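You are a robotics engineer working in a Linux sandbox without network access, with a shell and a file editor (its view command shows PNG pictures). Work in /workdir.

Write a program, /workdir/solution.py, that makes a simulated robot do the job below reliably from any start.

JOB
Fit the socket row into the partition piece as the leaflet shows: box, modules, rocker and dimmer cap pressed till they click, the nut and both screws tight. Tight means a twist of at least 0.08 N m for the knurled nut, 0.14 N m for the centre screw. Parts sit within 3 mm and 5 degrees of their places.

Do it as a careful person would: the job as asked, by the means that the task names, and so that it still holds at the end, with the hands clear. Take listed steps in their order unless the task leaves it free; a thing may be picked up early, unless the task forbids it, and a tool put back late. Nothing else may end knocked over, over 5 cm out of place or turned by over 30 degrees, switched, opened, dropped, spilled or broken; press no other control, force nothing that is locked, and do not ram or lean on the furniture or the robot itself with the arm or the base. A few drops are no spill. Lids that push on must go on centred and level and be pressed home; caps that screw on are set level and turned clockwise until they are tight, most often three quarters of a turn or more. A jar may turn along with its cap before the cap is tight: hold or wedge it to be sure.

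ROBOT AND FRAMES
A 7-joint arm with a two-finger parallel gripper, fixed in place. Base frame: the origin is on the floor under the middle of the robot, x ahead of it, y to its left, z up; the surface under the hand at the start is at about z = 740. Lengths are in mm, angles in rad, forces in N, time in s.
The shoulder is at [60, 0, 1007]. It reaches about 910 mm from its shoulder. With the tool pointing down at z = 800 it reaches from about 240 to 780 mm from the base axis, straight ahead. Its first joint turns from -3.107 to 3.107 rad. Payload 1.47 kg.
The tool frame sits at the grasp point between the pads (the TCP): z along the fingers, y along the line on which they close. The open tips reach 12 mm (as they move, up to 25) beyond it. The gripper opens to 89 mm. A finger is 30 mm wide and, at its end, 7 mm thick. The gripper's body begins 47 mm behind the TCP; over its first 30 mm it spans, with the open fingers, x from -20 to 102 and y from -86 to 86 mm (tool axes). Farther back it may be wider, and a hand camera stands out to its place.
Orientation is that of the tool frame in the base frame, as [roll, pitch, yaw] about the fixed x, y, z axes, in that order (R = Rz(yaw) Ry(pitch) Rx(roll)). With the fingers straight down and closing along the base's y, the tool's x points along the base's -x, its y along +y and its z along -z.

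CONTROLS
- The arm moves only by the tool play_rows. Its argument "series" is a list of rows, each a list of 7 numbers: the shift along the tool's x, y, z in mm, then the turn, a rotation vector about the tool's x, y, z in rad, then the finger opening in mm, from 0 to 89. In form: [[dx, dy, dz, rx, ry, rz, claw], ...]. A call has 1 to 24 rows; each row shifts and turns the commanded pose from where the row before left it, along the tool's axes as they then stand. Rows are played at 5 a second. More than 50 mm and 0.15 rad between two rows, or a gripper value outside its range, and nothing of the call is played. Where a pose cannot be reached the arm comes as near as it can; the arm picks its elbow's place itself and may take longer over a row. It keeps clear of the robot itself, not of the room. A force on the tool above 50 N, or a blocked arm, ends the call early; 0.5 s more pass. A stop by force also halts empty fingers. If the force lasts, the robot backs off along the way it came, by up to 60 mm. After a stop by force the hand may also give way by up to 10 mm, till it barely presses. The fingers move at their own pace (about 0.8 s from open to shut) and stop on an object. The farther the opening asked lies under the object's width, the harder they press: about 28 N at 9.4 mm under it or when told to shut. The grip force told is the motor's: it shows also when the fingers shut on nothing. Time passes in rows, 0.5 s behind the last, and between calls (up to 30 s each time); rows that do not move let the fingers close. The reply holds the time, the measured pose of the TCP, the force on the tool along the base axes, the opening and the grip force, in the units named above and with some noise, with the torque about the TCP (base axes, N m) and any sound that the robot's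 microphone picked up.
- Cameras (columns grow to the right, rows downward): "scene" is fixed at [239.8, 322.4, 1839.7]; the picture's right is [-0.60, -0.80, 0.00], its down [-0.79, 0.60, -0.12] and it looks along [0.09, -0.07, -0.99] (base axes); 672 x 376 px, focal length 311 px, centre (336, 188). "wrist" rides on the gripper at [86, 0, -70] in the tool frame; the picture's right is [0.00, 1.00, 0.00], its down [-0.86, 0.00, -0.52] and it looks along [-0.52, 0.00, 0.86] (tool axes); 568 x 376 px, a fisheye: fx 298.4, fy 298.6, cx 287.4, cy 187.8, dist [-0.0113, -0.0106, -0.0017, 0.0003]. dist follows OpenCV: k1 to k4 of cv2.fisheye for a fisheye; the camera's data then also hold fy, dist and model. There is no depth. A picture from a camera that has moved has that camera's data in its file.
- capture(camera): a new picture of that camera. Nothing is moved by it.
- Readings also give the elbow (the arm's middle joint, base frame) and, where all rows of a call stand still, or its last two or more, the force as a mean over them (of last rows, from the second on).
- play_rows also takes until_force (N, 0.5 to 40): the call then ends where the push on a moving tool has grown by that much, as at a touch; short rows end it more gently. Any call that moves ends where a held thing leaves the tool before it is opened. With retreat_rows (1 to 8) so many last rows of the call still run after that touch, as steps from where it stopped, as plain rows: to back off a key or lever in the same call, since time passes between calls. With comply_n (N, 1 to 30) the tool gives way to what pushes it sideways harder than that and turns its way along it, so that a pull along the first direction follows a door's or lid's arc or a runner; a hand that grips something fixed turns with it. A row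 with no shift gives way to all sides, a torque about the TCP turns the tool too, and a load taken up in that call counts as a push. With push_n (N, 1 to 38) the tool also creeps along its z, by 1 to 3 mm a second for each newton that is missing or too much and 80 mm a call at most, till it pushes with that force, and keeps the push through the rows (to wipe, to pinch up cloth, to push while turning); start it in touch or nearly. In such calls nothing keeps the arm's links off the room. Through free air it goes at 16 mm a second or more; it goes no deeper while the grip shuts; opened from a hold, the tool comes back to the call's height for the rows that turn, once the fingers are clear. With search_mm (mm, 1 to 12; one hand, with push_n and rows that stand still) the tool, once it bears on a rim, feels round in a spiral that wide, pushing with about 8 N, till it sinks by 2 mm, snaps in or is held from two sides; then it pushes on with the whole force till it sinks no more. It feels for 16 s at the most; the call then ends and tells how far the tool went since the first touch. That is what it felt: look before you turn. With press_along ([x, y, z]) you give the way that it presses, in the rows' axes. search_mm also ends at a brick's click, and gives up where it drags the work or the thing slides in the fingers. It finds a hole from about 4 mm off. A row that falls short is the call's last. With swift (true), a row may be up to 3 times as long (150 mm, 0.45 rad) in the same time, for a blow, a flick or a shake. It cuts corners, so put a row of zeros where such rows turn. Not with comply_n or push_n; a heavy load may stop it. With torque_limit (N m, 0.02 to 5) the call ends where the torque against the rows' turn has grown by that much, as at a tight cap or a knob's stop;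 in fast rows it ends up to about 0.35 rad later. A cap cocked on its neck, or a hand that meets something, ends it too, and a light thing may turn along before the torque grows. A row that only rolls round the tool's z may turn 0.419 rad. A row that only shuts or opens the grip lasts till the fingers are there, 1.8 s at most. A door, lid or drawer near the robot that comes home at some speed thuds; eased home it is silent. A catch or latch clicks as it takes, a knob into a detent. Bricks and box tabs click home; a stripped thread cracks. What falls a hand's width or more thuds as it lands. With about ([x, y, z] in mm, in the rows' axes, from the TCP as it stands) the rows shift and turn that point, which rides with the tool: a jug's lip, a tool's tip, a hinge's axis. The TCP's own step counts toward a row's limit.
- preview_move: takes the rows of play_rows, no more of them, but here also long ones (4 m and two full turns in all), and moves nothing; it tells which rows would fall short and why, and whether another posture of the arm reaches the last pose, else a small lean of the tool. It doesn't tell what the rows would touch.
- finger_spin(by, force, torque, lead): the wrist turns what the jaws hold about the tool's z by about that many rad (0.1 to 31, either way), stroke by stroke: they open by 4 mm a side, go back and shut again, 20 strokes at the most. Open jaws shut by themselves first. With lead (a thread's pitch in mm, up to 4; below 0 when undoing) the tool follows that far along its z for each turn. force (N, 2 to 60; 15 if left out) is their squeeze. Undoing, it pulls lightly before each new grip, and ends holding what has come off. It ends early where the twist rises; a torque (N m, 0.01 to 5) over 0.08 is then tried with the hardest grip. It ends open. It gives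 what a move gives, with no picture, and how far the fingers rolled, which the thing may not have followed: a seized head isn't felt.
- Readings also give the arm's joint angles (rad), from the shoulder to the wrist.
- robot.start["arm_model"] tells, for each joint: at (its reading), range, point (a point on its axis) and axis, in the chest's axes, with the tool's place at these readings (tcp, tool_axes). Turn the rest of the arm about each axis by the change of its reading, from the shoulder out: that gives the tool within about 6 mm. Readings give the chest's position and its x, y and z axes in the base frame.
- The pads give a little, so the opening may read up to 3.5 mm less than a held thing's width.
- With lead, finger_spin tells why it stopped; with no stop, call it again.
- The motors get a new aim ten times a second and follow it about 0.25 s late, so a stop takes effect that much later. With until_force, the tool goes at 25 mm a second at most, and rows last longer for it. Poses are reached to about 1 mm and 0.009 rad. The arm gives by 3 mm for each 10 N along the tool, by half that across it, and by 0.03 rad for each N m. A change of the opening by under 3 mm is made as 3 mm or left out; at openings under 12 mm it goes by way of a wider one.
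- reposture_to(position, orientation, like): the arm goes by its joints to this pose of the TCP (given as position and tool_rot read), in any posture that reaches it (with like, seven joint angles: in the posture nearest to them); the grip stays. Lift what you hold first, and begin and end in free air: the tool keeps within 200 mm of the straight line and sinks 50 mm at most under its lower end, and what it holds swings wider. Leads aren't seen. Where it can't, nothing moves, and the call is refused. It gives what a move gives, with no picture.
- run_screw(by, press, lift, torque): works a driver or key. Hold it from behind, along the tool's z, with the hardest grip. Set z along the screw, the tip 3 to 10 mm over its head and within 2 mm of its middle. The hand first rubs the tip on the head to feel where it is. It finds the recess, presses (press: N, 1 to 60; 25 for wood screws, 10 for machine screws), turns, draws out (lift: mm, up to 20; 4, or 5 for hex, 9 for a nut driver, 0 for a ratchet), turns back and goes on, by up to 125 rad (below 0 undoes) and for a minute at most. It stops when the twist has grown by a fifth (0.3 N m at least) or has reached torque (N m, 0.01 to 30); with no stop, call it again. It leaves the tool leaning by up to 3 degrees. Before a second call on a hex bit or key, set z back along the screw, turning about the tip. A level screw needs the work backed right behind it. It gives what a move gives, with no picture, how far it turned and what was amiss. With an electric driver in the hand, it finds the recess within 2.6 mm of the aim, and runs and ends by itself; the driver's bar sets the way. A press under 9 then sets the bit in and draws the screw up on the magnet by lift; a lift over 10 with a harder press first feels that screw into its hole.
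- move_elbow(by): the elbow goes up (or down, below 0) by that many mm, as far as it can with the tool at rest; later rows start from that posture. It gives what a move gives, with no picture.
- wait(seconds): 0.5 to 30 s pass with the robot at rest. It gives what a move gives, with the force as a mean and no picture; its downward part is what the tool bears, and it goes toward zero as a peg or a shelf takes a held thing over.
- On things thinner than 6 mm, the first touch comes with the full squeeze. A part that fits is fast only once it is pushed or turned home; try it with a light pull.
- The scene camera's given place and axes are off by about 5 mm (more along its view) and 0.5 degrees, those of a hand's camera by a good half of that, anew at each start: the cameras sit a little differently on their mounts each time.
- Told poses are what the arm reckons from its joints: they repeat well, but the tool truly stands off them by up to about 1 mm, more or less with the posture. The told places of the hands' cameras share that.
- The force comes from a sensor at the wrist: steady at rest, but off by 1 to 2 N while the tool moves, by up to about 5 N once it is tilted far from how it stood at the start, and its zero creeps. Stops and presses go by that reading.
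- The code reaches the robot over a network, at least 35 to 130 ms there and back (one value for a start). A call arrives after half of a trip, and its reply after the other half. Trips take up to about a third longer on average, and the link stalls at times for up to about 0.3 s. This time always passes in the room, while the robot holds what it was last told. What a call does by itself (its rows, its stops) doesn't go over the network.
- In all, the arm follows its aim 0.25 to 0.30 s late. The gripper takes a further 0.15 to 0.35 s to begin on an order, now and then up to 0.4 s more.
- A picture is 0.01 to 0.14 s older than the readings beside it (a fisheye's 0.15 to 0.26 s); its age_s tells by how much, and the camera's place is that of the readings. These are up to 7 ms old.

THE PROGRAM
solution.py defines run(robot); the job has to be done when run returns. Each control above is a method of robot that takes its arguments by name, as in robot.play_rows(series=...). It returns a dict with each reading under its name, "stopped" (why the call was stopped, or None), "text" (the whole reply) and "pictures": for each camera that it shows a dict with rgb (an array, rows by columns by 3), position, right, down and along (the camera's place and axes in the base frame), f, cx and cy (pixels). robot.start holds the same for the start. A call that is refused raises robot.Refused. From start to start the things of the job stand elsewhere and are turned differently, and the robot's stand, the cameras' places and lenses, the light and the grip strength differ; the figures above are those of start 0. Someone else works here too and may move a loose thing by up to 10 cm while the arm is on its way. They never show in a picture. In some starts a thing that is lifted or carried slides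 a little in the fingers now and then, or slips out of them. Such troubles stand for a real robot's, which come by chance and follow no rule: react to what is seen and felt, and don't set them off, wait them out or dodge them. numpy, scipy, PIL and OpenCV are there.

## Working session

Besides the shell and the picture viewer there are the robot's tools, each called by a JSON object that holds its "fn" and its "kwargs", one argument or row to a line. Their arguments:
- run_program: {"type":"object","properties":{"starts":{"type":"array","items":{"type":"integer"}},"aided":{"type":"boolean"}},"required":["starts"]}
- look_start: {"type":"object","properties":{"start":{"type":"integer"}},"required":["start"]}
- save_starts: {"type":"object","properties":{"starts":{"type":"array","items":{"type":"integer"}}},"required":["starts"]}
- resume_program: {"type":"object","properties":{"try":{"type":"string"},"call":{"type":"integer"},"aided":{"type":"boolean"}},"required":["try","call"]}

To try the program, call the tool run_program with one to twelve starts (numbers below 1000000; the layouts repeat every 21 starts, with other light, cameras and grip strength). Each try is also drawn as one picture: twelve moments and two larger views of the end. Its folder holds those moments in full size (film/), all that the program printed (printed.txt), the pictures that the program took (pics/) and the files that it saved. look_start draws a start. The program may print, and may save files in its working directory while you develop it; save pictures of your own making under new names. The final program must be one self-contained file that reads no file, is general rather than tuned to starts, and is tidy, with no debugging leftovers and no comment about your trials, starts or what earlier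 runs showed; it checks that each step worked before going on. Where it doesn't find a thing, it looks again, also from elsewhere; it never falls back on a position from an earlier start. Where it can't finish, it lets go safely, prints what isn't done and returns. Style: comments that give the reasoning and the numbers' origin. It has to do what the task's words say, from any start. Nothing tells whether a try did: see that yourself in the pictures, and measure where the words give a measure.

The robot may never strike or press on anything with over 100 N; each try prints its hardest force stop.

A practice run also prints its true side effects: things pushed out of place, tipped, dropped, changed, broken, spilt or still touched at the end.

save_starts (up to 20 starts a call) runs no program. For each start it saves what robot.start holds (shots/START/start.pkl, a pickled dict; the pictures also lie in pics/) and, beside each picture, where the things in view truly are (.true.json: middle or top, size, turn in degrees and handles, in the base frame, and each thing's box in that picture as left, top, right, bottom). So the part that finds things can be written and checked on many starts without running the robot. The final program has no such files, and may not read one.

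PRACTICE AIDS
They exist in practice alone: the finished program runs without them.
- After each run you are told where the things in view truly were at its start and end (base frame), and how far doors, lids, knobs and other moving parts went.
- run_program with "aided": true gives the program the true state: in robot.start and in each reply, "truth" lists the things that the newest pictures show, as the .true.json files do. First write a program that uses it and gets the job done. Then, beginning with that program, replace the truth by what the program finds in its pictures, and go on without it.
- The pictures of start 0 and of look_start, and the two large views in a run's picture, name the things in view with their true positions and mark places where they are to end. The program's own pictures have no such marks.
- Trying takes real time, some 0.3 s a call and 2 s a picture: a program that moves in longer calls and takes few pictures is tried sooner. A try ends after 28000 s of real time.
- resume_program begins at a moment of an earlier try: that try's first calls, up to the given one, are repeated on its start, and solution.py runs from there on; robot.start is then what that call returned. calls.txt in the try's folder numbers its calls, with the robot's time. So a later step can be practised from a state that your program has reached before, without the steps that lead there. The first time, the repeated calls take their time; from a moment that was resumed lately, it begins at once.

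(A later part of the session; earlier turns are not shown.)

```bash
cd /workdir; cat src/a_arm.py src/b_shapes.py
```

```text
import cv2
import numpy as np
from scipy.spatial.transform import Rotation

UP = np.array([0., 0., 1.])
DEG = np.pi / 180


class Trouble(Exception):
    """A step did not work; whoever catches it tries again or gives up."""


# ---------------------------------------------------------------- poses (4 x 4 matrices, mm)

def pose(p=(0, 0, 0), turn=(0, 0, 0)):
    T = np.eye(4)
    T[:3, :3] = cv2.Rodrigues(np.asarray(turn, float))[0]
    T[:3, 3] = p
    return T


def flat(x, y, z, yaw=0.):
    return pose((x, y, z), (0, 0, yaw))


def inv(T):
    out = np.eye(4)
    out[:3, :3] = T[:3, :3].T
    out[:3, 3] = -T[:3, :3].T @ T[:3, 3]
    return out


def apply(T, points):
    return np.asarray(points, float) @ T[:3, :3].T + T[:3, 3]


def turn_of(T):
    return Rotation.from_matrix(T[:3, :3]).as_rotvec()


def yaw_of(T):
    return np.arctan2(T[1, 0], T[0, 0])


def lean_of(T):
    """Angle between a pose's z and the vertical, up or down."""
    return np.arccos(min(1., abs(T[2, 2])))


def raised(T, dz):
    return pose((0, 0, dz)) @ T


def wrap(angle, period=2 * np.pi):
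    return (angle + period / 2) % period - period / 2


def norm(v):
    return float(np.linalg.norm(v))


def between(A, B, share):
    T = A @ pose(turn=turn_of(inv(A) @ B) * share)
    T[:3, 3] = A[:3, 3] + (B[:3, 3] - A[:3, 3]) * share
    return T


# A level pose times DOWN is the tool pointing down, its camera on the pose's +x side.
DOWN = pose(turn=(np.pi, 0, 0))


def tip(opening):
    """How far the fingertips reach beyond the TCP: they swing on links of 55 mm, which
    stand straight at an opening of 19 mm (measured by touching the bench)."""
    return 25.3 - 55 + np.sqrt(55 ** 2 - (opening / 2 - 9.5) ** 2)


# ---------------------------------------------------------------- the arm

class Chain:
    """The arm's kinematics, from the model that the robot tells at the start."""

    def __init__(self, start):
        model = start["arm_model"]
        chest = np.eye(4)
        chest[:3, :3] = np.array(start["chest axes"]).T
        chest[:3, 3] = start["chest position"]
        self.at, self.range = np.array(model["at"]), np.array(model["range"])
        self.points = apply(chest, model["point"])
        self.axes = np.array(model["axis"]) @ chest[:3, :3].T
        self.axes /= np.linalg.norm(self.axes, axis=1)[:, None]
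        self.tool = chest @ pose(model["tcp"], Rotation.from_matrix(np.array(model["tool_axes"]).T).as_rotvec())
        self.shoulder = self.points[0]

    def forward(self, q):
        """The tool's pose, and a point on each joint's axis and that axis."""
        R, t, points, axes = np.eye(3), np.zeros(3), [], []
        for point, axis, angle in zip(self.points, self.axes, q - self.at):
            points.append(R @ point + t)
            axes.append(R @ axis)
            R = R @ cv2.Rodrigues(axis * angle)[0]
            t = points[-1] - R @ point
        T = np.eye(4)
        T[:3, :3], T[:3, 3] = R, t
        return T @ self.tool, np.array(points), np.array(axes)

    def polar(self, T):
        x, y = T[:2, 3] - self.shoulder[:2]
        return np.hypot(x, y), np.arctan2(y, x)

    def solve(self, T, near=None):
        """Joints for a pose with the elbow on top (third joint at 0), or None. Margins are
        kept to the joints' ends and to the stretched arm, where it would follow badly."""
        bearing = self.polar(T)[1]
        heading = np.arctan2(T[0, 1], -T[1, 1])
        q = np.array([bearing, 0.3, 0, 1.6, 0, 1.2, wrap(bearing - heading)] if near is None else near, float)
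        q[2] = 0
        free = [0, 1, 3, 4, 5, 6]
        for _ in range(30):
            now, points, axes = self.forward(q)
            error = np.r_[(T[:3, 3] - now[:3, 3]) / 300, now[:3, :3] @ turn_of(inv(now) @ T)]
            if np.abs(error).max() < 1e-3:
                q[6] = wrap(q[6])
                inside = np.all((q > self.range[:, 0] + 0.12) & (q < self.range[:, 1] - 0.12))
                return q if inside and q[3] > 0.72 else None
            J = np.c_[np.cross(axes, now[:3, 3] - points) / 300, axes].T[:, free]
            step = J.T @ np.linalg.solve(J @ J.T + 1e-3 * np.eye(6), error)
            q[free] += step * min(1, 0.5 / np.abs(step).max())
        return None


class Arm:
    """Turns poses into rows. Rows count from the commanded pose, so that one is tracked."""

    def __init__(self, robot):
        self.robot, self.chain = robot, Chain(robot.start)
        self.reply, self.heard = robot.start, ""
        self.aim, self.opening = self.pose, 89.

    @property
    def pose(self):
        return pose(self.reply["position"], Rotation.from_euler("xyz", self.reply["tool_rot"]).as_rotvec())

    @property
    def joints(self):
        return np.array(self.reply["joint angles"])

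    @property
    def width(self):
        return self.reply["width"]

    @property
    def force(self):
        return np.array(self.reply["contact_force"])

    def call(self, control, **arguments):
        try:
            self.reply = getattr(self.robot, control)(**arguments)
        except self.robot.Refused as refusal:
            raise Trouble(f"{control} was refused: {refusal}")
        self.heard += self.reply["text"]
        trace(self, control, arguments)
        return self.reply["stopped"]

    def resync(self):
        """After a stop the commanded pose is where the tool got to. Its turn is kept unless
        that changed, since the readings' turn is coarser than the tracked one."""
        turned = norm(turn_of(inv(self.aim) @ self.pose)) > 0.03
        self.aim = self.pose if turned else pose(self.reply["position"], turn_of(self.aim))

    def play(self, poses, still=0, **options):
        """Go through the poses, then stand for some rows. Gives the reason of a stop, if any."""
        poses = list(poses)
        poses += [poses[-1] if poses else self.aim] * still
        for first in range(0, len(poses), 24):
            rows = []
            for T in poses[first:first + 24]:
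                step = inv(self.aim) @ T
                rows.append([float(v) for v in (*step[:3, 3], *turn_of(step), self.opening)])
                self.aim = T
            stopped = self.call("play_rows", series=rows, **options)
            if "out of reach" in self.reply["text"]:
                self.resync()
                raise Trouble("the arm fell short of a pose")
            if stopped or (norm(self.force) < 3 and norm(self.aim[:3, 3] - self.reply["position"]) > 2.5):
                self.resync()
            if stopped:
                return stopped
        return None

    def line(self, T, step=40., still=0, **options):
        move = inv(self.aim) @ T
        count = int(max(1, np.ceil(norm(move[:3, 3]) / step), np.ceil(norm(turn_of(move)) / 0.13)))
        return self.play([between(self.aim, T, (i + 1) / count) for i in range(count)], still, **options)

    def lift(self, by, step=40., **options):
        return self.line(raised(self.aim, by), step, **options)

    def shift(self, by, step=40., **options):
        return self.line(pose(by) @ self.aim, step, **options)

    def press(self, most, until=None, rest=0.):
        """Push straight down with up to most N, in steps, till a word is heard. The arm is a
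        spring of 1.85 N/mm that would push the tool outward by half as much, so the aim is
        drawn inward and follows the sideways force. Gives whether the word came."""
        bearing = self.chain.polar(self.aim)[1]
        inward = -0.13 * np.array([np.cos(bearing), np.sin(bearing)])
        self.heard = ""
        for _ in range(12):
            push = self.force[2] - rest
            if push > most - 1.5 or (until and until in self.heard):
                break
            depth = min(5, (most - push) / 2)
            if self.shift((*(inward * depth + 0.12 * self.force[:2]), -depth), step=3, still=1):
                break
        self.deepest = self.pose
        self.relax(rest)
        return bool(until) and until in self.heard

    def relax(self, rest=0.):
        """Take the aim back to where the tool stands, so that it bears on nothing."""
        for _ in range(3):
            if abs(self.force[2] - rest) < 3 and norm(self.force[:2]) < 3:
                break
            self.shift(np.array(self.reply["position"]) - self.aim[:3, 3] + 0.1 * (self.force - rest * UP), step=8, still=1)

    def grip(self, opening):
        self.opening = float(np.clip(opening, 0, 89))
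        return self.play([], still=3)

    def swing(self, T, joints):
        """Go to a pose by the joints, which also brings the elbow back on top."""
        self.call("reposture_to", position=[float(v) for v in T[:3, 3]], like=[float(v) for v in joints],
                  orientation=[float(v) for v in Rotation.from_matrix(T[:3, :3]).as_euler("xyz")])
        self.aim = T
        if self.reply["stopped"]:
            self.resync()
            raise Trouble("the arm was stopped on its way")


# ---------------------------------------------------------------- shapes
# Sizes were measured in close pictures. A part's frame has its origin under its middle and
# its x along the row. An edge sample is: point, tangent, and the depth of the face under the
# edge, given below 0 where the edge is rounded and shows only as an outline.

def stroke(a, b, count, drop=0.):
    a, b = np.array(a, float), np.array(b, float)
    share = 0.06 + 0.88 * (np.arange(count)[:, None] + 0.5) / count
    return np.c_[a + (b - a) * share, np.tile((b - a) / norm(b - a), (count, 1)), np.full(count, drop)]


def rectangle(length, width, z, x=0., y=0., drop=0., pitch=3.):
    corners = [(x + i * length / 2, y + j * width / 2, z) for i, j in ((-1, -1), (1, -1), (1, 1), (-1, 1))]
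    return np.vstack([stroke(corners[i], corners[(i + 1) % 4], max(2, int((length, width)[i % 2] / pitch)), drop)
                      for i in range(4)])


def circle(diameter, z, x=0., y=0., drop=0.):
    a = np.linspace(0, 2 * np.pi, max(10, int(diameter * 1.3)), endpoint=False)
    return np.c_[x + diameter / 2 * np.cos(a), y + diameter / 2 * np.sin(a), 0 * a + z,
                 -np.sin(a), np.cos(a), 0 * a, 0 * a + drop]


def apply_edges(T, edges):
    return np.c_[apply(T, edges[:, :3]), edges[:, 3:6] @ T[:3, :3].T, edges[:, 6]]


def block(length, width, low, high, x=0., y=0.):
    """A solid is the matrix that takes the cube from -1 to 1 to it, so poses move it."""
    return pose((x, y, (low + high) / 2)) @ np.diag([length / 2, width / 2, (high - low) / 2, 1])


def beam(a, b, half):
    """A solid round the line from a to b."""
    solid = pose((a + b) / 2, Rotation.align_vectors([b - a], [UP])[0].as_rotvec())
    return solid @ np.diag([half, half, norm(b - a) / 2 + half / 2, 1])


def clearance(A, B, enough=40.):
    """The least gap between two sets of solids, by separating axes; below 0 they overlap."""
    apart = A[:, None, :3, 3] - B[None, :, :3, 3]
    size = [np.linalg.norm(S[:, :3, :3], axis=(1, 2)) for S in (A, B)]
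    i, j = np.nonzero(np.linalg.norm(apart, axis=2) < size[0][:, None] + size[1] + enough)
    if not len(i):
        return enough
    a, b = A[i, :3, :3].swapaxes(1, 2), B[j, :3, :3].swapaxes(1, 2)
    axes = np.concatenate([a, b, np.cross(a[:, :, None], b[:, None]).reshape(-1, 9, 3)], 1)
    axes /= np.linalg.norm(axes, axis=2, keepdims=True) + 1e-9
    spans = np.abs(axes @ np.concatenate([a, b], 1).swapaxes(1, 2)).sum(2)
    gaps = np.abs((axes * apart[i, j, None]).sum(2)) - spans
    return min(enough, np.where(spans > 1e-3, gaps, -1e3).max(1).min())


def lowest(solids):
    return (solids[:, 2, 3] - np.abs(solids[:, 2, :3]).sum(1)).min()


def hidden(eye, points, solids, grow=0.):
    """Which points have a solid between them and the eye."""
    if not len(solids):
        return np.zeros(len(points), bool)
    half = np.linalg.norm(solids[:, :3, :3], axis=1)[:, None]
    axes = solids[:, :3, :3] / half
    start = (eye - solids[:, None, :3, 3]) @ axes
    ray = (points - eye) @ axes + 1e-9
    a, b = (-half - grow - start) / ray, (half + grow - start) / ray
    enter, leave = np.minimum(a, b).max(2), np.maximum(a, b).min(2)
    return ((enter < leave) & (leave > 0) & (enter < 1)).any(0)


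class Shape:
    def __init__(self, edges, solids):
        self.edges, self.solids = np.vstack(edges), np.array(solids)
        self.height = (self.solids[:, 2, 3] + np.abs(self.solids[:, 2, :3]).sum(1)).max()


PITCH = 71.                                  # from one place of the row to the next
PLACES = (np.arange(4) - 1.5) * PITCH
BOARD = 62.5                                 # the partition's top over the bench
SLOT = (282., 68.2)                          # its opening
PLATE, BLOCK_TOP, BLOCK = 28., 38., 46.      # a module's plate, and the block that stands on it
RIM = 45.                                    # the box's rim over its bottom
FRAME_TOP, LEDGE = 12., 7.                   # the frame's face, and the ledge that bears the covers
COVER, COVER_FLOOR = 55., 9.                 # a cover's side, and the floor that bears its screw
LEANING = pose(turn=(57 * DEG, 0, 0))        # the leaflet's slope


def module(*marks, extra=()):
    return Shape([rectangle(70, 70, PLATE), rectangle(BLOCK, BLOCK, PLATE), rectangle(42, 42, BLOCK_TOP, drop=-10),
                  rectangle(5, 5, PLATE, y=30), rectangle(5, 5, PLATE, y=-30), *marks],
                 [block(70, 70, PLATE - 1.5, PLATE), block(BLOCK, BLOCK, 0, PLATE + 6), block(42, 42, PLATE, BLOCK_TOP), *extra])


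SHAPES = {
    "partition": Shape(
        [rectangle(340, 150, BOARD, drop=12, pitch=6), rectangle(*SLOT, BOARD, drop=12, pitch=6)],
        [block(340, 41, BOARD - 12.5, BOARD, y=s * 54.6) for s in (-1, 1)]
        + [block(29, 150, BOARD - 12.5, BOARD, x=s * 155.5) for s in (-1, 1)]
        + [block(340, 34, 0, BOARD - 12.5, y=s * 57) for s in (-1, 1)]),
    "box": Shape(
        [rectangle(286.6, 73.2, RIM, pitch=4), rectangle(276.4, 62.8, RIM, pitch=4)]
        + [circle(20, 3, x) for x in PLACES],
        [block(286, 5, 0, RIM, y=s * 34) for s in (-1, 1)] + [block(5, 73, 0, RIM, x=s * 140.7) for s in (-1, 1)]
        + [block(2, 64, 0, RIM - 3, x=x) for x in (-PITCH, 0, PITCH)]
        + [block(7, 7, 0, RIM + 1, x, s * 30) for x in PLACES for s in (-1, 1)]),
    "power module": module(rectangle(5, 5, BLOCK_TOP), circle(6, BLOCK_TOP, 9.5), circle(6, BLOCK_TOP, -9.5)),
    "data module": module(rectangle(5, 5, BLOCK_TOP), rectangle(12, 12, BLOCK_TOP, 14),
                          rectangle(12, 12, BLOCK_TOP, -14)),
    "switch module": module(rectangle(14, 24, BLOCK_TOP)),
    "dimmer module": module(extra=[block(10, 10, BLOCK_TOP, 60)]),
    "frame": Shape(
        [rectangle(292.4, 79.4, FRAME_TOP, drop=-12, pitch=4)] + [rectangle(47, 47, LEDGE, x, pitch=4) for x in PLACES]
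        + [rectangle(56, 56, FRAME_TOP, x, drop=5, pitch=4) for x in PLACES],
        [block(294, 12.5, 0, FRAME_TOP, y=s * 34.25) for s in (-1, 1)]
        + [block(15, 81, 0, FRAME_TOP, x=x) for x in (-PITCH, 0, PITCH)]
        + [block(12.5, 81, 0, FRAME_TOP, x=s * 140.75) for s in (-1, 1)]),
    "socket cover": Shape(
        [rectangle(COVER, COVER, 15, drop=15), circle(38.1, 15, drop=6), circle(5.3, COVER_FLOOR),
         circle(5, COVER_FLOOR, 9.5), circle(5, COVER_FLOOR, -9.5)],
        [block(COVER, COVER, 0, COVER_FLOOR)] + [block(COVER, 8, 0, 15, y=s * 23.5) for s in (-1, 1)]
        + [block(8, COVER, 0, 15, x=s * 23.5) for s in (-1, 1)]),
    "data cover": Shape(
        [rectangle(16.8, 53.8, 14, s * 18.3, drop=5) for s in (-1, 1)]
        + [rectangle(12, 12, 14, s * 18, pitch=2) for s in (-1, 1)] + [circle(5.3, COVER_FLOOR)],
        [block(COVER, COVER, 0, COVER_FLOOR)] + [block(17.5, COVER, 0, 14, s * 18.75) for s in (-1, 1)]),
    "rocker": Shape([rectangle(52.8, 53.1, 12.8, drop=13)], [block(COVER, COVER, 0, 14)]),
    "dimmer cover": Shape([rectangle(COVER, COVER, 9, drop=9), circle(10.6, 9)], [block(COVER, COVER, 0, 9)]),
    "nut": Shape([circle(21, 9, drop=9), circle(12, 9)], [block(21, 21, 0, 9)]),
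    # The leaflet leans back from its front edge, which is its origin; the slab stands for its prop too.
    "leaflet": Shape([apply_edges(LEANING, rectangle(420, 316, 0, y=158, pitch=8))],
                     [LEANING @ block(420, 316, -60, 0, y=158), block(420, 90, 0, 160, y=150)]),
    "driver": Shape([rectangle(42, 42, 226)], [block(42, 42, 92, 226), block(6, 6, 6, 92)]),
    "tool block": Shape([rectangle(70, 105, 70)], [block(70, 105, 0, 70)]),
    "cap": Shape([circle(35, 22, drop=22), circle(27, 22)], [block(36, 36, 0, 22)]),
}


def fingers(opening):
    """The fingers in the tool's frame. Their outline was felt against an edge: 7 mm thick at
    the tip, 14 up to 40 mm from it, then widening to the knuckle."""
    end = tip(opening)
    steps = (7, 0, 10), (14, 10, 40), (19, 40, 46), (26, 46, 52), (43, 52, 75)
    return np.array([block(30, thick, end - far, end - near, y=side * (opening + thick) / 2)
                     for side in (-1, 1) for thick, near, far in steps])


def hand_body(opening):
    """The gripper's body, its camera and the wrist's last link, as the task gives them."""
    return np.array([block(40, opening + 84, -77, -47), block(82, 50, -110, -47, x=61), block(90, 100, -250, -77)])
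```

```bash
cd /workdir; cat src/c_vision.py src/e_bench.py src/f_hand.py
```

```text
# ---------------------------------------------------------------- pictures

class View:
    """A picture and its camera. mount is the error of the told camera pose, in its own axes."""

    def __init__(self, picture, tool=None, opening=0.):
        self.data, self.tool, self.opening = picture, tool, opening
        self.rgb = cv2.GaussianBlur(picture["rgb"].astype(np.float32), (0, 0), 0.6)
        axes = np.array([picture["right"], picture["down"], picture["along"]]).T
        self.told = self.camera = pose(picture["position"], Rotation.from_matrix(axes).as_rotvec())
        self.fingers = [] if tool is None else tool @ fingers(opening)

    def mounted(self, mount):
        self.camera = self.told @ mount
        return self

    @property
    def eye(self):
        return self.camera[:3, 3]

    def project(self, points):
        data = self.data
        x, y, z = np.moveaxis((points - self.eye) @ self.camera[:3, :3], -1, 0)
        if "dist" in data:
            radius = np.hypot(x, y) + 1e-9
            angle = np.arctan2(radius, z)
            scale = angle * np.polyval([*data["dist"][::-1], 1], angle ** 2) / radius
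        else:
            scale = 1 / np.maximum(z, 1e-3)
        return np.stack([data["f"] * scale * x + data["cx"], data.get("fy", data["f"]) * scale * y + data["cy"]], -1)

    def inside(self, pixels):
        """Within the picture, and within the fisheye's round field, which ends at 315 px."""
        height, width = self.rgb.shape[:2]
        u, v = pixels[..., 0], pixels[..., 1]
        good = (u > 4) & (u < width - 5) & (v > 4) & (v < height - 5)
        if "dist" in self.data:
            good &= (np.hypot(u - self.data["cx"], v - self.data["cy"]) < 305) & (v < height - 16)
        return good

    def sample(self, pixels, image=None):
        pixels = pixels.astype(np.float32)
        return cv2.remap(self.rgb if image is None else image, pixels[..., 0], pixels[..., 1], cv2.INTER_CUBIC)

    def sees(self, points, blockers=()):
        return (self.inside(self.project(points)) & ~hidden(self.eye, points, self.fingers, 1.5)
                & ~hidden(self.eye, points, blockers, 0.5))

    def edges(self, shape, T, reach, blockers):
        """Look for the shape's edges within reach pixels of where pose T puts them. Gives the
        samples that should show, the edge's pixel and normal at each, and which were found."""
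        points = apply(T, shape.edges[:, :3])
        pixels = self.project(points)
        along = self.project(points + shape.edges[:, 3:6] @ T[:3, :3].T) - pixels
        along /= np.linalg.norm(along, axis=1)[:, None] + 1e-9
        normal = along[:, ::-1] * [1, -1]
        shown = self.sees(points, blockers) & ~hidden(self.eye, points, T @ shape.solids, -0.4)
        # A side face seen almost edge-on puts a second edge right next to the one sought.
        drop = shape.edges[:, 6]
        side = ((self.project(points - np.abs(drop[:, None]) * T[:3, 2]) - pixels) * normal).sum(1)
        shown &= np.where(drop < 0, side < -2, (side < 0.4) | (side > 3.5))
        if not shown.any():
            return shown, pixels[shown], normal[shown], shown[shown]
        pixels, along, normal = pixels[shown], along[shown], normal[shown]
        offsets = np.arange(-reach - 0.75, reach + 0.76, 0.25)
        line = pixels[:, None] + offsets[:, None] * normal[:, None]
        profile = sum(self.sample(line + k * along[:, None]) for k in (-1, 0, 1)) / 3
        slope = np.linalg.norm(profile[:, 4:] - profile[:, :-4], axis=2)
        before, here, after, offsets = slope[:, :-2], slope[:, 1:-1], slope[:, 2:], offsets[3:-3]
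        # Of the peaks the nearest fairly strong one is taken, so strength counts by its root.
        merit = ((here >= before) & (here > after)) * np.sqrt(here) * np.exp(-0.5 * (offsets / reach) ** 2)
        best = np.arange(len(pixels)), merit.argmax(1)
        a, b, c = before[best], here[best], after[best]
        offset = offsets[best[1]] + 0.125 * np.clip((a - c) / np.minimum(a - 2 * b + c, -1e-6), -1, 1)
        return shown, pixels + offset[:, None] * normal, normal, (merit[best] > 0) & (b > 4)


def settle(residuals, x, spread, pixel):
    """Robust least squares: residuals in pixels, x drawn toward 0 as far as spread says."""
    for _ in range(4):
        r = residuals(x)
        J = np.stack([(residuals(x + step) - r) / 1e-3 for step in np.diag(spread * 1e-3)], 1)
        # Neighbouring samples share their errors, so four of them count as one.
        weight = 0.25 / (pixel ** 2 + r ** 2)
        x = x - spread * np.linalg.solve(J.T @ (J * weight[:, None]) + np.eye(len(x)), J.T @ (weight * r) + x / spread)
    return x


# How far a pose may be from its guess: x, y, z in mm and turns about them in rad.
LYING = np.array([15, 15, 0.7, 0.002, 0.002, 0.3])
LOOSE = np.array([4, 4, 4, 0.08, 0.08, 0.08])
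# Between the pads, in the tool's frame: as it was gripped, and after it has slid.
GRIPPED = np.array([1.5, 1.5, 0.4, 0.003, 0.005, 0.008])
SLID = np.array([2, 1, 3, 0.005, 0.05, 0.008])
MOUNT = np.array([2.5, 2.5, 5, 0.005, 0.005, 0.005])


class Fit:
    """The pose that lays a shape's edges on those of the pictures. With mount (the guess and
    its spread) the camera's mount is fitted along with it. share is the part of the edges that
    should show and were found within a pixel."""

    def __init__(self, shape, guess, views, spread=LYING, reach=6., blockers=(), mount=None, about=None):
        about = guess @ pose((0, 0, shape.height)) if about is None else about

        def place(x):
            if mount:
                self.mount = mount[0] @ pose(x[6:9], x[9:])
                for view in views:
                    view.mounted(self.mount)
            return about @ pose(x[:3], x[3:6]) @ inv(about) @ guess

        def residuals(x):
            points = apply(place(x), shape.edges[:, :3])
            return np.concatenate([((view.project(points[shown][found]) - pixels[found]) * normal[found]).sum(1)
                                   for view, (shown, pixels, normal, found) in zip(views, seen)])

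        spread = np.r_[spread, mount[1]] if mount else spread
        x = np.zeros(len(spread))
        for reach in (reach, max(2., reach * 0.7), max(2., reach * 0.45), 2., 1.5):
            seen = [view.edges(shape, place(x), reach, blockers) for view in views]
            x = settle(residuals, x, spread, reach / 5)
        r = np.abs(residuals(x))
        self.pose, self.count = place(x), sum(shown.sum() for shown, *_ in seen)
        self.share = (r < 0.8).sum() / max(self.count, 1)
        self.miss = np.median(r) if len(r) else 9.
        trace_fit(self, shape, views, seen)

    def good(self, share=0.6):
        return self.count >= 20 and self.share >= share


# ---------------------------------------------------------------- the bench

def shape_of(name):
    return SHAPES["screw" if "screw" in name else name]


class Bench:
    """Knows where the things are, and moves and looks without hitting them."""

    def __init__(self, robot):
        self.robot, self.arm = robot, Arm(robot)
        self.chain = self.arm.chain
        self.mount = np.eye(4)
        self.level = 740.                    # the task's figure, until the partition is touched
        self.at = {}                         # name: pose, of all that is not in the hand
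        self.held, self.in_hand = None, None

    def solids(self, *but):
        found = [T @ shape_of(name).solids for name, T in self.at.items() if name not in but]
        return np.concatenate(found) if found else np.zeros((0, 4, 4))

    def carried(self, T):
        return T @ self.in_hand @ shape_of(self.held).solids if self.held else np.zeros((0, 4, 4))

    def links(self, q):
        """The forearm and the wrist, which are about 100 mm thick."""
        _, points, _ = self.chain.forward(q)
        return np.array([beam(points[3], points[4], 50), beam(points[4], points[6], 45)])

    def room(self, q, solids):
        """How far the arm, the hand and its load are from everything at these joints."""
        T, width = self.chain.forward(q)[0], self.arm.width
        moving = np.concatenate([T @ fingers(width), T @ hand_body(width), self.carried(T), self.links(q)])
        return min(clearance(moving, solids), lowest(moving) - self.level)

    def aloft(self, q):
        """Joints for the tool pulled in and up, over everything, with the same bearing and roll."""
        bearing = self.chain.polar(self.chain.forward(q)[0])[1]
        x, y = self.chain.shoulder[:2] + 400 * np.array([np.cos(bearing), np.sin(bearing)])
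        high = self.chain.solve(flat(x, y, self.level + 380 + 130 * (self.held == "driver"), bearing) @ DOWN)
        return np.r_[high[:6], q[6]]

    def travel(self, T):
        """Go to a pose in free air, by way of higher ones if the direct way is too tight."""
        start, goal, solids = self.arm.joints, self.chain.solve(T), self.solids()
        if goal is None:
            raise Trouble("a pose is out of reach")
        ends = min(self.room(start, solids), self.room(goal, solids))

        def room(way):
            return min(self.room(a + (b - a) * share, solids) for a, b in zip(way, way[1:])
                       for share in np.linspace(0, 1, 3 + int(np.abs(b - a).max() / 0.1)))

        for way in ([start, goal], [start, self.aloft(goal), goal], [start, self.aloft(start), goal],
                    [start, self.aloft(start), self.aloft(goal), goal]):
            if room(way) >= min(25, 0.8 * ends):
                break
        for q in way[1:-1]:
            self.arm.swing(self.chain.forward(q)[0], q)
        self.arm.swing(T, goal)

    def snap(self):
        """A wrist picture. It may be 0.26 s old and the arm 0.3 s late, so stand first."""
        self.arm.play([], still=1)
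        reply = self.robot.capture(camera="wrist")
        view = View(reply["pictures"]["wrist"], self.arm.pose, self.arm.width).mounted(self.mount)
        keep(view, self.held, reply.get("truth"))
        return view

    def blockers(self, view, *but):
        return np.concatenate([self.solids(*but), self.carried(view.tool)])

    def refit(self, name, view, spread=LYING, reach=8.):
        """Correct a thing's place from a picture. False if it is not where it was."""
        fit = Fit(shape_of(name), self.at[name], [view], spread, reach, self.blockers(view, name))
        if fit.good():
            self.at[name] = fit.pose
        return fit.good()

    def calibrate(self):
        """The told camera pose is off by some mm. Pictures of the partition from four rolls of
        the wrist show by how much, but for the height, which a light touch gives."""
        arm, views, centre = self.arm, [], self.at["partition"]
        bearing = self.chain.polar(centre)[1]
        for roll in (-130, -45, 45, 130):
            self.travel(flat(*centre[:2, 3], self.level + 195, bearing + roll * DEG) @ DOWN)
            views.append(self.snap())
        spread = np.array([15, 15, 5, 0.003, 0.003, 0.1])
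        fit = Fit(SHAPES["partition"], centre, views, spread, 14., mount=(np.eye(4), MOUNT))
        over = flat(*fit.pose[:2, 3], self.level + BOARD + tip(20), yaw_of(fit.pose)) @ flat(0, -55, 0, np.pi / 2) @ DOWN
        self.travel(raised(over, 60))
        arm.grip(20)
        arm.line(raised(over, 12), until_force=3)
        if not arm.line(raised(over, -12), step=1.5, until_force=3):
            raise Trouble("the partition was not felt where it was seen")
        self.level = arm.pose[2, 3] - tip(20) - BOARD
        arm.lift(60)
        spread[2] = 0.05
        fit = Fit(SHAPES["partition"], flat(*fit.pose[:2, 3], self.level, yaw_of(fit.pose)), views, spread, 6.,
                  mount=(fit.mount, MOUNT))
        if not fit.good(0.7):
            raise Trouble("the partition does not fit its pictures")
        self.mount, self.at["partition"] = fit.mount, flat(*fit.pose[:2, 3], self.level, yaw_of(fit.pose))
        say("mount", self.mount[:3, 3], turn_of(self.mount) / DEG, self.level, fit.share, turn_of(fit.pose) / DEG)


# ---------------------------------------------------------------- taking and putting

class Grip:
    """A way to hold a part: the camera's heading in the part's frame, the width between the
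    pads, and how high over the part's foot the fingertips end. fits: it can be fitted so."""

    def __init__(self, heading, width, low, fits=True, x=0., y=0.):
        self.heading, self.width, self.low, self.fits, self.x, self.y = heading * DEG, width, low, fits, x, y

    def tool(self, tilt=0., slide=0.):
        """The tool in the part's frame. A tilt about the closing line keeps the pads flat on
        the part and brings the wrist nearer; then the pads' low corner is set on the middle."""
        ends = pose((slide + 22 * np.sin(tilt), 0, self.low + 15 * abs(np.sin(tilt))), (0, -tilt, 0))
        return flat(self.x, self.y, 0, self.heading) @ ends @ DOWN @ pose((0, 0, -tip(self.width)))


def square(width, low, across_fits=True):
    return [Grip(heading, width, low, heading % 180 == 90 or across_fits) for heading in (0, 90, 180, 270)]


def round_about(width, low):
    return [Grip(heading, width, low) for heading in range(0, 360, 15)]


GRIPS = {
    # The box hangs level from its middle divider; outside it the fingers would meet the board.
    "box": [Grip(heading, 2, 20) for heading in (90, 270)],
    # Across the row the fingers would land on the box's pins.
    **{name: square(BLOCK, PLATE + 1.5, False) for name in SHAPES if "module" in name},
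    "frame": [Grip(heading, 81, 3) for heading in (0, 180)] + [Grip(heading, 24, 1.5, False) for heading in (90, 270)],
    "socket cover": square(COVER, 7), "data cover": square(COVER, 7), "rocker": square(COVER, 7),
    "dimmer cover": square(COVER, 5.5), "nut": round_about(21, 2.5), "cap": round_about(36, 8)}

HOVER = 90.       # the tool looks from this far over a grip; the fingertips then clear the partition


class Hand(Bench):

    def reachable(self, T, *rises):
        q = self.chain.solve(T)
        return q is not None and all(self.chain.solve(raised(T, rise), q) is not None for rise in rises)

    def play_left(self, T, opening, width, solids):
        """The least gap round the hand while it comes down on a grip and shuts."""
        hand = np.concatenate([T @ pose((0, 0, tip(width) - tip(opening))) @ fingers(opening), T @ hand_body(opening)])
        return min(clearance(raised(hand, rise), solids, 6.) for rise in (0, 8, 20, 40, 65))

    def plan_grip(self, name):
        """The cheapest grip with room for the hand: grip, tool in the part's frame, opening, and
        whether the part can be fitted from it."""
        solids, options = self.solids(name), []
        for grip in GRIPS[name]:
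            for tilt in np.array([0, 12, 24, 36, 48, -12, -24]) * DEG:
                for slide in (0, 8, -8):
                    fits = grip.fits and tilt == 0 and slide == 0
                    options.append((10 * (not fits) + 10 * abs(tilt) + abs(slide) / 4, grip, grip.tool(tilt, slide), fits))
        best, least = None, 1e3
        for cost, grip, tool, fits in sorted(options, key=lambda option: option[0]):
            T = self.at[name] @ tool
            if cost >= least or not self.reachable(T, HOVER):
                continue
            for margin in (8, 5, 3):
                opening = min(89, grip.width + 2 * margin)
                gap = min(self.play_left(T, opening, grip.width, solids), margin - 1.5)
                total = cost + 4 / max(gap, 1e-3) + 0.1 * abs(self.chain.solve(T)[6])
                if gap > 0.5 and total < least:
                    best, least = (grip, tool, opening, fits), total
        if best is None:
            raise Trouble(f"there is no room to grip the {name}")
        return best

    def take(self, name):
        """Pick a part up. Gives whether it can be fitted from this grip."""
        arm = self.arm
        for _ in range(8):
            grip, tool, opening, fits = self.plan_grip(name)
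            hover = raised(self.at[name] @ tool, HOVER)
            arm.grip(89)
            self.travel(hover)
            if not self.refit(name, self.snap()):
                self.find_again(name)
                continue
            T = self.at[name] @ tool
            if norm(T[:2, 3] - hover[:2, 3]) > 4 or norm(turn_of(inv(T) @ hover)) > 0.06:
                continue
            arm.grip(opening)
            arm.line(raised(T, HOVER - 15))
            if arm.line(T, step=6, until_force=6):
                arm.line(hover)
                continue
            arm.grip(0)
            # The pads give, so the opening reads up to 3.5 mm less than the width.
            if -4.5 < arm.width - grip.width < 2.5:
                self.held, self.in_hand = name, inv(tool)
                del self.at[name]
                if not arm.line(hover, step=25) and self.still_held(self.snap()):
                    return fits
                self.lost()
            arm.grip(opening)
            arm.line(hover)
        raise Trouble(f"the {name} could not be picked up")

    def still_held(self, view):
        """Measure how the part sits in the fingers."""
        shape, guess, pads = shape_of(self.held), view.tool @ self.in_hand, view.tool @ pose((0, 0, 18))
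        fit = Fit(shape, guess, [view], GRIPPED, 4., about=pads)
        for slid in (2, 6, 10, 14):
            if not fit.good(0.8):
                other = Fit(shape, raised(guess, -slid), [view], SLID, 6., about=pads)
                fit = other if other.share > fit.share + 0.08 else fit
        if fit.good(0.5):
            self.in_hand = inv(view.tool) @ fit.pose
            say('in hand', self.in_hand[:3, 3], turn_of(self.in_hand @ DOWN) / DEG)
        return fit.good(0.5)

    def lost(self):
        T = self.arm.pose @ self.in_hand
        self.at[self.held], self.held = flat(*T[:2, 3], self.level, yaw_of(T)), None

    def let_go(self, margin=5.):
        self.at[self.held], self.held = self.arm.pose @ self.in_hand, None
        self.arm.grip(max(self.arm.width + 3 + 2 * margin, 16))

    def free_spot(self):
        """The tool's pose for setting the held part down where it is easy to grip again."""
        name, solids, shape = self.held, self.solids(), shape_of(self.held)
        spots = [flat(x, y, 0, yaw * DEG) for x in range(-360, 361, 20) for y in range(-170, 171, 20)
                 for yaw in range(0, 360, 45)]
        spots = [self.at["partition"] @ spot for spot in spots]
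        spots.sort(key=lambda spot: abs(self.chain.polar(spot)[0] - 420))
        for wanted in (25, 14, 6):
            for spot in spots:
                T = spot @ inv(self.in_hand)
                if clearance(spot @ shape.solids, solids) < wanted or not self.reachable(T, HOVER):
                    continue
                after = [(spot @ grip.tool(), grip.width) for grip in GRIPS[name] if grip.fits]
                if abs(self.chain.solve(T)[6]) < 2 and self.play_left(T, self.arm.width + 16, self.arm.width, solids) > 5 \
                        and any(self.reachable(G, HOVER) and self.play_left(G, min(89, width + 16), width, solids) > 5
                                for G, width in after):
                    return T
        raise Trouble(f"there is no free place for the {name}")

    def set_down(self):
        T = self.free_spot()
        self.travel(raised(T, HOVER))
        self.arm.line(raised(T, 12), until_force=8)
        self.arm.line(raised(T, -4), step=2, until_force=3)
        name = self.held
        self.let_go()
        self.at[name] = flat(*self.at[name][:2, 3], self.level, yaw_of(self.at[name]))
        self.arm.lift(HOVER)

    def fetch(self, name):
        """Get a part into the hand the way it is fitted, by way of a free spot if need be."""
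        for _ in range(3):
            if self.take(name):
                return
            self.set_down()
        raise Trouble(f"the {name} cannot be gripped the way it is fitted")

    def find_again(self, name):
        raise Trouble(f"the {name} is not found")
```

```bash
cd /workdir; for f in trace aid h2 t3 lib meas vis c9; do echo "# ---- $f"; cat dev/$f.py; done
```

```text
# ---- trace
import pickle as _pk, re as _re, os as _os
np.set_printoptions(precision=2, suppress=True, linewidth=200)
_LOG = open('trace.txt', 'w') if _os.path.basename(_os.getcwd()) not in ('dev', 'workdir', 'src') else open(_os.devnull, 'w')
_N = [0]
_VIEWS = []
_DRAW = [True]
def say(*a):
    print(*a, file=_LOG, flush=True)
def _short(t):
    t=t.replace('the force on the tool changed by as much as was asked; the commanded pose now lies on the row\'s line, as far along as the tool got','FORCE')
    return _re.sub(r'mean force: \[.*?\]','',t)[:400]
def trace(arm, control, arguments):
    _N[0] += 1
    r = arm.reply
    extra = [l for l in r['text'].split('\n') if not _re.match(r'(time_s|position|tool_rot|contact_force|moment|width|grasp_force|joint|elbow|chest)', l)]
    opt = {k: v for k, v in arguments.items() if k not in ('series','position','like','orientation')}
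    say('  #%d' % _N[0], control if control != 'play_rows' else 'rows%d' % len(arguments['series']), opt or '', 't', r['time_s'], r['position'], 'F', r['contact_force'], 'w', r['width'], r['grasp_force'], 'j3 %.2f' % r['joint angles'][2], _short(' | '.join(extra)))
_FITS = [0]
def trace_fit(fit, shape, views, seen):
    if not _DRAW[0] or len(views) > 1: return
    _FITS[0] += 1
    v = views[0]; shown, pixels, normal, found = seen[0]
    im = cv2.resize(v.data['rgb'][..., ::-1], None, fx=2, fy=2, interpolation=cv2.INTER_CUBIC)
    P = v.project(apply(fit.pose, shape.edges[shown, :3]))
    for q, p, n, f in zip(P, pixels, normal, found):
        ok = f and abs((q - p) @ n) < 0.8
        cv2.circle(im, tuple(int(k) for k in (q + .5) * 2), 1, (0, 255, 0) if ok else (255, 0, 255), -1)
    name = [k for k, s in SHAPES.items() if s is shape]
    cv2.imwrite('fit%03d_%s.jpg' % (_FITS[0], name[0].replace(' ', '_') if name else 'x'), im)
    say('   fit', _FITS[0], name, fit.pose[:3, 3], turn_of(fit.pose) / DEG, 'share %.2f n %d miss %.2f' % (fit.share, fit.count, fit.miss))
def keep(view, tag, truth=None):
    _N[0] += 1
    _VIEWS.append(dict(pic=view.data, tool=view.tool, opening=getattr(view, 'opening', 0), camera=view.camera, tag=tag, call=_N[0], truth=truth))
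    say('  #%d' % _N[0], 'capture', len(_VIEWS) - 1, tag)
def dump(**more):
    _pk.dump(dict(views=_VIEWS, **more), open('views.pkl', 'wb'))
# ---- aid
NAMES={'cavity box':'box','four-way frame':'frame','switch rocker':'rocker','knurled nut':'nut','dimmer cap':'cap','electric cross screwdriver':'driver','socket row leaflet':'leaflet','tool block':'tool block'}
def aided_world(b):
    import sys,pickle,glob
    T0={t['name']:t['centre'] for t in b.robot.start['truth']}
    def miss(i):
        L={t['name']:t['centre'] for t in pickle.load(open('/workdir/dev/truth.pkl','rb'))[i]}
        return np.median([norm(np.array(L[n])-T0[n]) for n in T0 if n in L])
    layout=min(range(20),key=miss); say('layout',layout)
    f=[x for x in glob.glob('/workdir/runs/0*_start%d/log.pkl'%layout) if x.split('/')[3][:3] in('009','010','011')][0]
    L=pickle.load(open(f,'rb')); x=pickle.load(open('/workdir/dev/part.pkl','rb'))[layout]
    b.at['partition']=flat(x[0],x[1],740,x[3]/100); S=[]
    for e in L['log']:
        for t in e['truth']:
            n=NAMES.get(t['name'],t['name'])
            if n=='centre screw':
                if not any(np.allclose(t['centre'],u['centre'],atol=3) for u in S): S.append(t)
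            elif n in SHAPES:
                b.at[n]=flat(*t['centre'][:2],740,t['yaw']*DEG)
                if n=='leaflet': b.at[n]=b.at[n]@pose((0,-96,0))
    for n in('driver','tool block'): b.at[n]=b.at['partition']@pose((-440,100,0))
    b.screws=S
def save(b,tag):
    d={k:v for k,v in b.__dict__.items() if k not in('robot','arm','chain')}
    _pk.dump((d,b.chain.__dict__,b.arm.aim,b.arm.opening,_N[0]),open('state_%s.pkl'%tag.replace(' ','_'),'wb')); say('== saved',tag,'at call',_N[0])
def restore(cls,robot,run,tag):
    import glob
    d,ch,aim,opening,n=_pk.load(open(glob.glob('/workdir/runs/%s*/state_%s.pkl'%(run,tag.replace(' ','_')))[0],'rb'))
    b=cls.__new__(cls); b.__dict__.update(d); b.robot=robot; b.chain=Chain.__new__(Chain); b.chain.__dict__.update(ch)
    a=b.arm=Arm.__new__(Arm); a.robot,a.chain,a.reply,a.heard,a.aim,a.opening=robot,b.chain,robot.start,'',aim,opening; _N[0]=n
    a.play([],1); return b
# ---- h2
def hover_align(b,name,mate,target,above):
    arm=b.arm
    for i in range(3):
        v=b.snap(); b.still_held(v); b.refit(mate,v,np.array([2,2,.5,.003,.003,.02]),4)
        goal=b.at[mate]@target; err=inv(goal)@v.tool@b.in_hand
        say('err',err[:3,3],turn_of(err)/DEG)
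        T=goal@inv(b.in_hand)
        arm.line(raised(T,above))
        if norm(err[:2,3])<0.8 and abs(err[2,3]-above)<2: break
    return T
def go_over(b,goal,rise):
    opts=[g@inv(b.in_hand) for g in (goal,goal@flat(0,0,0,np.pi))]
    qs=[b.chain.solve(T) for T in opts]; k=int(np.argmin([9 if q is None else abs(q[6]) for q in qs]))
    if k: b.in_hand=b.in_hand@flat(0,0,0,np.pi)
    b.travel(raised(goal@inv(b.in_hand),rise))

def put(b,n,mate,target,above,most=46,word='snap',f=5):
    arm=b.arm; b.fetch(n); go_over(b,b.at[mate]@target,above+40)
    T=hover_align(b,n,mate,target,above); rest=arm.force[2]
    arm.line(raised(T,-6),step=2,until_force=f); say('first stop at',arm.pose[2,3]-T[2,3]); b.snap()
    ok=arm.press(most,word,rest); say('pressed',ok,arm.deepest[2,3]-T[2,3],arm.pose[2,3]-T[2,3])
    b.let_go(); arm.lift(90); arm.grip(89)
    v=b.snap(); b.refit(n,v,LOOSE); R=inv(b.at['partition'])@b.at[n]; say(n,'in partition',R[:3,3],turn_of(R)/DEG); save(b,n)
# ---- t3
def look_at(b,P,dist,heading,tilt):
    R=flat(0,0,0,heading)@pose(turn=(0,-tilt,0))@DOWN
    T=R@pose(-np.array([86,0,-70.])-dist*np.array([-.52,0,.86])); T[:3,3]+=P; return T
def run(robot):
  try:
    b=Hand(robot); arm=b.arm; aided_world(b); b.calibrate()
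    put(b,'box','partition',pose((0,0,18)),52)
    for i,n in enumerate(('power module','data module')): put(b,n,'box',pose((PLACES[i],0,20)),36); b.at[n]=b.at['partition']@pose((PLACES[i],0,38.1))
    for i,n in enumerate(('socket cover','data cover')): put(b,n,'partition',pose((PLACES[i],0,70)),16,most=8)
    for P,hs in (((511,-360,744),(-100,-40,20)),((272,-234,744),(-120,-70,-20))):
        for h in hs:
            b.travel(look_at(b,P,150,h*DEG,20*DEG)); b.snap()
    b.travel(raised(arm.aim,100)); save(b,'end')
  finally: dump()
# ---- lib
import sys,glob,pickle,os
os.chdir('/workdir')
for _f in sorted(glob.glob('/workdir/src/[a-y]_*.py'))+['/workdir/dev/trace.py']: exec(compile(open(_f).read(),_f,'exec'))
_DRAW[0]=False
sys.path.insert(0,'/workdir')
from mont import mont
def load(run):
    D=pickle.load(open(glob.glob('/workdir/runs/%s*/views.pkl'%run)[0],'rb'))
    out=[]
    for e in D['views']:
        v=View(e['pic'],e['tool'],e['opening']); v.camera=e['camera']; v.tag=e['tag']; v.truth=e['truth']; v.opening=e['opening']; v.call=e['call']; out.append(v)
    return out,D
# ---- meas
from lib import *
from scipy.optimize import least_squares
NAMES={'cavity box':'box','four-way frame':'frame','switch rocker':'rocker','knurled nut':'nut','dimmer cap':'cap'}
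def truth_pose(t): return flat(t['centre'][0],t['centre'][1],t['foot_top_z'][0]-0.2,t['yaw']*DEG)
def rect(l,w,z,x=0,y=0,n=10,m=None,drop=0.):
    c=[(x+i*l/2,y+j*w/2,z) for i,j in((-1,-1),(1,-1),(1,1),(-1,1))]
    return np.vstack([stroke(c[i],c[(i+1)%4],n if i%2==0 or m is None else m,drop) for i in range(4)])
def circ(d,z,x=0,y=0,n=24,drop=0.):
    a=np.arange(n)*2*np.pi/n
    return np.c_[x+d/2*np.cos(a),y+d/2*np.sin(a),0*a+z,-np.sin(a),np.cos(a),0*a,0*a+drop]
def measure(views,T,make,p0,solids=lambda p:[block(1,1,-9,-8)],out=None,zoom=4,blockers=(),reaches=(5,3,2,1.5,1.5),quiet=False):
    keys=list(p0); x=np.r_[0,0,0,[p0[k] for k in keys]].astype(float); x0=x.copy()
    P=lambda x:dict(zip(keys,x[3:])); Tx=lambda x:T@flat(x[0],x[1],0,x[2]/50)
    for reach in reaches:
        sh=Shape(make(**P(x)),solids(P(x))); seen=[v.edges(sh,Tx(x),reach,blockers) for v in views]
        def res(x):
            pts=apply(Tx(x),np.vstack(make(**P(x)))[:,:3])
            return np.concatenate([((v.project(pts[s][f])-px[f])*n[f]).sum(1) for v,(s,px,n,f) in zip(views,seen)]+[(x-x0)*0.03])
        r=least_squares(res,x,loss='cauchy',f_scale=reach/5); x=r.x
    if not quiet: print({k:round(float(v),2) for k,v in P(x).items()},'miss %.2f'%np.median(np.abs(r.fun)),len(r.fun),Tx(x)[:3,3],'%.1f'%(yaw_of(Tx(x))/DEG))
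    if out is not None:
        pts=apply(Tx(x),np.vstack(make(**P(x)))[:,:3])
        for v,(s,px,n,f) in zip(views,seen):
            out.append(crop(v,pts[s],pts,zoom))
    return Tx(x),P(x)
def crop(v,dots,pts,zoom=4,size=400):
    uv=v.project(pts); c=(uv.min(0)+uv.max(0))/2; zoom=size/(np.ptp(uv,axis=0).max()+24)
    A=np.array([[zoom,0,size/2-zoom*c[0]],[0,zoom,size/2-zoom*c[1]]]); im=cv2.warpAffine(np.ascontiguousarray(v.data['rgb'][...,::-1]),A,(size,size),flags=cv2.INTER_CUBIC)
    if len(dots):
        for q in v.project(dots): cv2.circle(im,tuple(int(round(k)) for k in q*zoom+A[:,2]),1,(255,0,255),-1)
    return im
def closeups():
    L=pickle.load(open('runs/012_start10/log.pkl','rb')); log=L['log'] if isinstance(L,dict) else L
    M=pickle.load(open('dev/mount10.pkl','rb')); G={}; TR={}
    for e in log:
        Tt=np.eye(4); Tt[:3,:3]=e['R']; Tt[:3,3]=e['p']
        G.setdefault(e['tag'],[]).append(View(e['pic'],Tt,e['width']).mounted(M))
        for t in e['truth'] or []: TR[t['name']]=t
    return G,TR
# ---- vis
import numpy as np, cv2, pickle, glob, sys
sys.path.insert(0,'/workdir'); sys.path.insert(0,'/workdir/dev')
from base import *
def survey(s):
    f=[x for x in glob.glob('/workdir/runs/0*_start%d/log.pkl'%s) if x.split('/')[3][:3] in('009','010','011')][0]
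    return pickle.load(open(f,'rb'))
def truth_of(L):
    D={};S=[]
    for e in L['log']:
        for t in e['truth']:
            if t['name']=='centre screw':
                if not any(np.allclose(t['centre'],u['centre'],atol=3) for u in S): S.append(t)
            else: D[t['name']]=t
    return D,S
class V:
    def __init__(s,pic,mount=np.zeros(6)):
        s.pic=pic; s.rgb=pic['rgb']
        s.C0=Rot.from_matrix(np.array([pic['right'],pic['down'],pic['along']]).T).as_matrix(); s.o0=np.array(pic['position'])
        s.set(mount)
    def set(s,m):
        s.o=s.o0+s.C0@m[:3]; s.C=s.C0@rotv(m[3:6])
    def proj(s,P):
        p=s.pic; X=(np.asarray(P)-s.o)@s.C
        if 'dist' not in p: return X[...,:2]/X[...,2:]*p['f']+[p['cx'],p['cy']]
        r=np.hypot(X[...,0],X[...,1])+1e-9; t=np.arctan2(r,X[...,2]); k=p['dist']; t2=t*t
        d=t*(1+t2*(k[0]+t2*(k[1]+t2*(k[2]+t2*k[3]))))/r
        return np.stack([p['f']*d*X[...,0]+p['cx'],p['fy']*d*X[...,1]+p['cy']],-1)
    def ray(s,uv):
        p=s.pic; uv=np.asarray(uv,float); x=(uv[...,0]-p['cx'])/p['f']; y=(uv[...,1]-p['cy'])/p['fy']
        d=np.hypot(x,y)+1e-12; t=d.copy(); k=p['dist']
        for i in range(6): t2=t*t; t=d/(1+t2*(k[0]+t2*(k[1]+t2*(k[2]+t2*k[3]))))
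        return np.stack([x/d*np.sin(t),y/d*np.sin(t),np.cos(t)],-1)@s.C.T
    def warp(s,P,img=None):
        uv=s.proj(P).astype(np.float32)
        return cv2.remap(s.rgb if img is None else img,uv[...,0],uv[...,1],cv2.INTER_CUBIC),uv
from scipy.optimize import least_squares
def seg(a,b,n):
    a,b=np.array(a,float),np.array(b,float); t=(np.arange(n)[:,None]+0.5)/n*0.9+0.05
    return np.c_[a+(b-a)*t,np.tile((b-a)/np.linalg.norm(b-a),(n,1))]
def rect(l,w,z,cx=0,cy=0,n=12,m=None):
    c=[(cx+i*l/2,cy+j*w/2,z) for i,j in((-1,-1),(1,-1),(1,1),(-1,1))]
    return np.vstack([seg(c[i],c[(i+1)%4],n if i%2==0 or m is None else m) for i in range(4)])
def circ(d,z,cx=0,cy=0,n=24):
    a=np.arange(n)*2*np.pi/n
    return np.c_[cx+d/2*np.cos(a),cy+d/2*np.sin(a),np.full(n,z),-np.sin(a),np.cos(a),np.zeros(n)]
def place(E,x,y,z,yaw):
    R=rotv([0,0,yaw]); return np.c_[E[:,:3]@R.T+[x,y,z],E[:,3:]@R.T]
def find_edges(v,E,reach):
    if not hasattr(v,'f32'): v.f32=cv2.GaussianBlur(v.rgb.astype(np.float32),(0,0),0.6)
    uv=v.proj(E[:,:3]); t=v.proj(E[:,:3]+E[:,3:])-uv; t/=np.linalg.norm(t,axis=1)[:,None]+1e-9
    n=t[:,::-1]*[1,-1]; s=np.arange(-reach-1,reach+1.01,0.25); prof=0
    for k in(-1,0,1):
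        q=(uv[:,None]+s[None,:,None]*n[:,None]+k*t[:,None]).astype(np.float32)
        prof=prof+cv2.remap(v.f32,q[...,0],q[...,1],cv2.INTER_CUBIC)/3
    g=np.linalg.norm(prof[:,4:]-prof[:,:-4],axis=2); s=s[2:-2]
    peak=(g[:,1:-1]>=g[:,:-2])&(g[:,1:-1]>g[:,2:])
    k=np.argmax(peak*np.minimum(g[:,1:-1],40+0.1*g[:,1:-1])*np.exp(-0.5*(s[1:-1]/reach)**2),1)+1; i=np.arange(len(k))
    a,b,c=g[i,k-1],g[i,k],g[i,k+1]
    off=s[k]+0.25*np.clip(0.5*(a-c)/np.minimum(a-2*b+c,-1e-6),-1,1)
    h,w=v.rgb.shape[:2]
    ok=peak[i,k-1]&(b>6)&(uv[:,0]>8)&(uv[:,0]<w-8)&(uv[:,1]>8)&(uv[:,1]<h-8)&~((uv[:,1]>235)&(np.abs(np.abs(uv[:,0]-287)-160)<70))
    return uv+off[:,None]*n,n,ok
def fit(Vs,model,x0,mount=None,reaches=(8,5,3,2,1.5),prior=None):
    x=np.array(x0,float); n=len(x)
    if mount is not None: x=np.r_[x,mount]
    def setm(x):
        if mount is not None:
            for v in Vs: v.set(x[n:]*[1,1,1,.001,.001,.001])
    for reach in reaches:
        setm(x); E=model(x[:n]); F=[find_edges(v,E,reach) for v in Vs]
        def res(x):
            setm(x); E=model(x[:n])
            r=[((v.proj(E[ok,:3])-q[ok])*nn[ok]).sum(1) for v,(q,nn,ok) in zip(Vs,F)]
            return np.concatenate(r+[x[n:]/8,(x[:n]-x0)*1e-3])
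        r=least_squares(res,x,loss='cauchy',f_scale=reach/5); x=r.x
    setm(x)
    return x,np.median(np.abs(r.fun)),len(r.fun)
def ortho(v,c,yaw,size,res=1.):
    u,w=np.meshgrid(np.arange(-size[0]/2,size[0]/2,res)+res/2,-(np.arange(-size[1]/2,size[1]/2,res)+res/2))
    P=np.stack([u,w,0*u],-1)@rotv([0,0,yaw]).T+c
    return v.warp(P)
# ---- c9
from meas import *
Vs,D=load('020'); out=[]
for v,P in zip(Vs[-6:],[(510.3,-361,744)]*3+[(271.3,-235,744)]*3):
    print([t for t in v.truth if t['name']=='centre screw'])
    c=v.project(np.array([P],float))[0]; z=7
    A=np.array([[z,0,200-z*c[0]],[0,z,200-z*c[1]]]); out.append(cv2.warpAffine(np.ascontiguousarray(v.data['rgb'][...,::-1]),A,(400,400),flags=cv2.INTER_CUBIC))
mont(out,3,'v/a.png')
```

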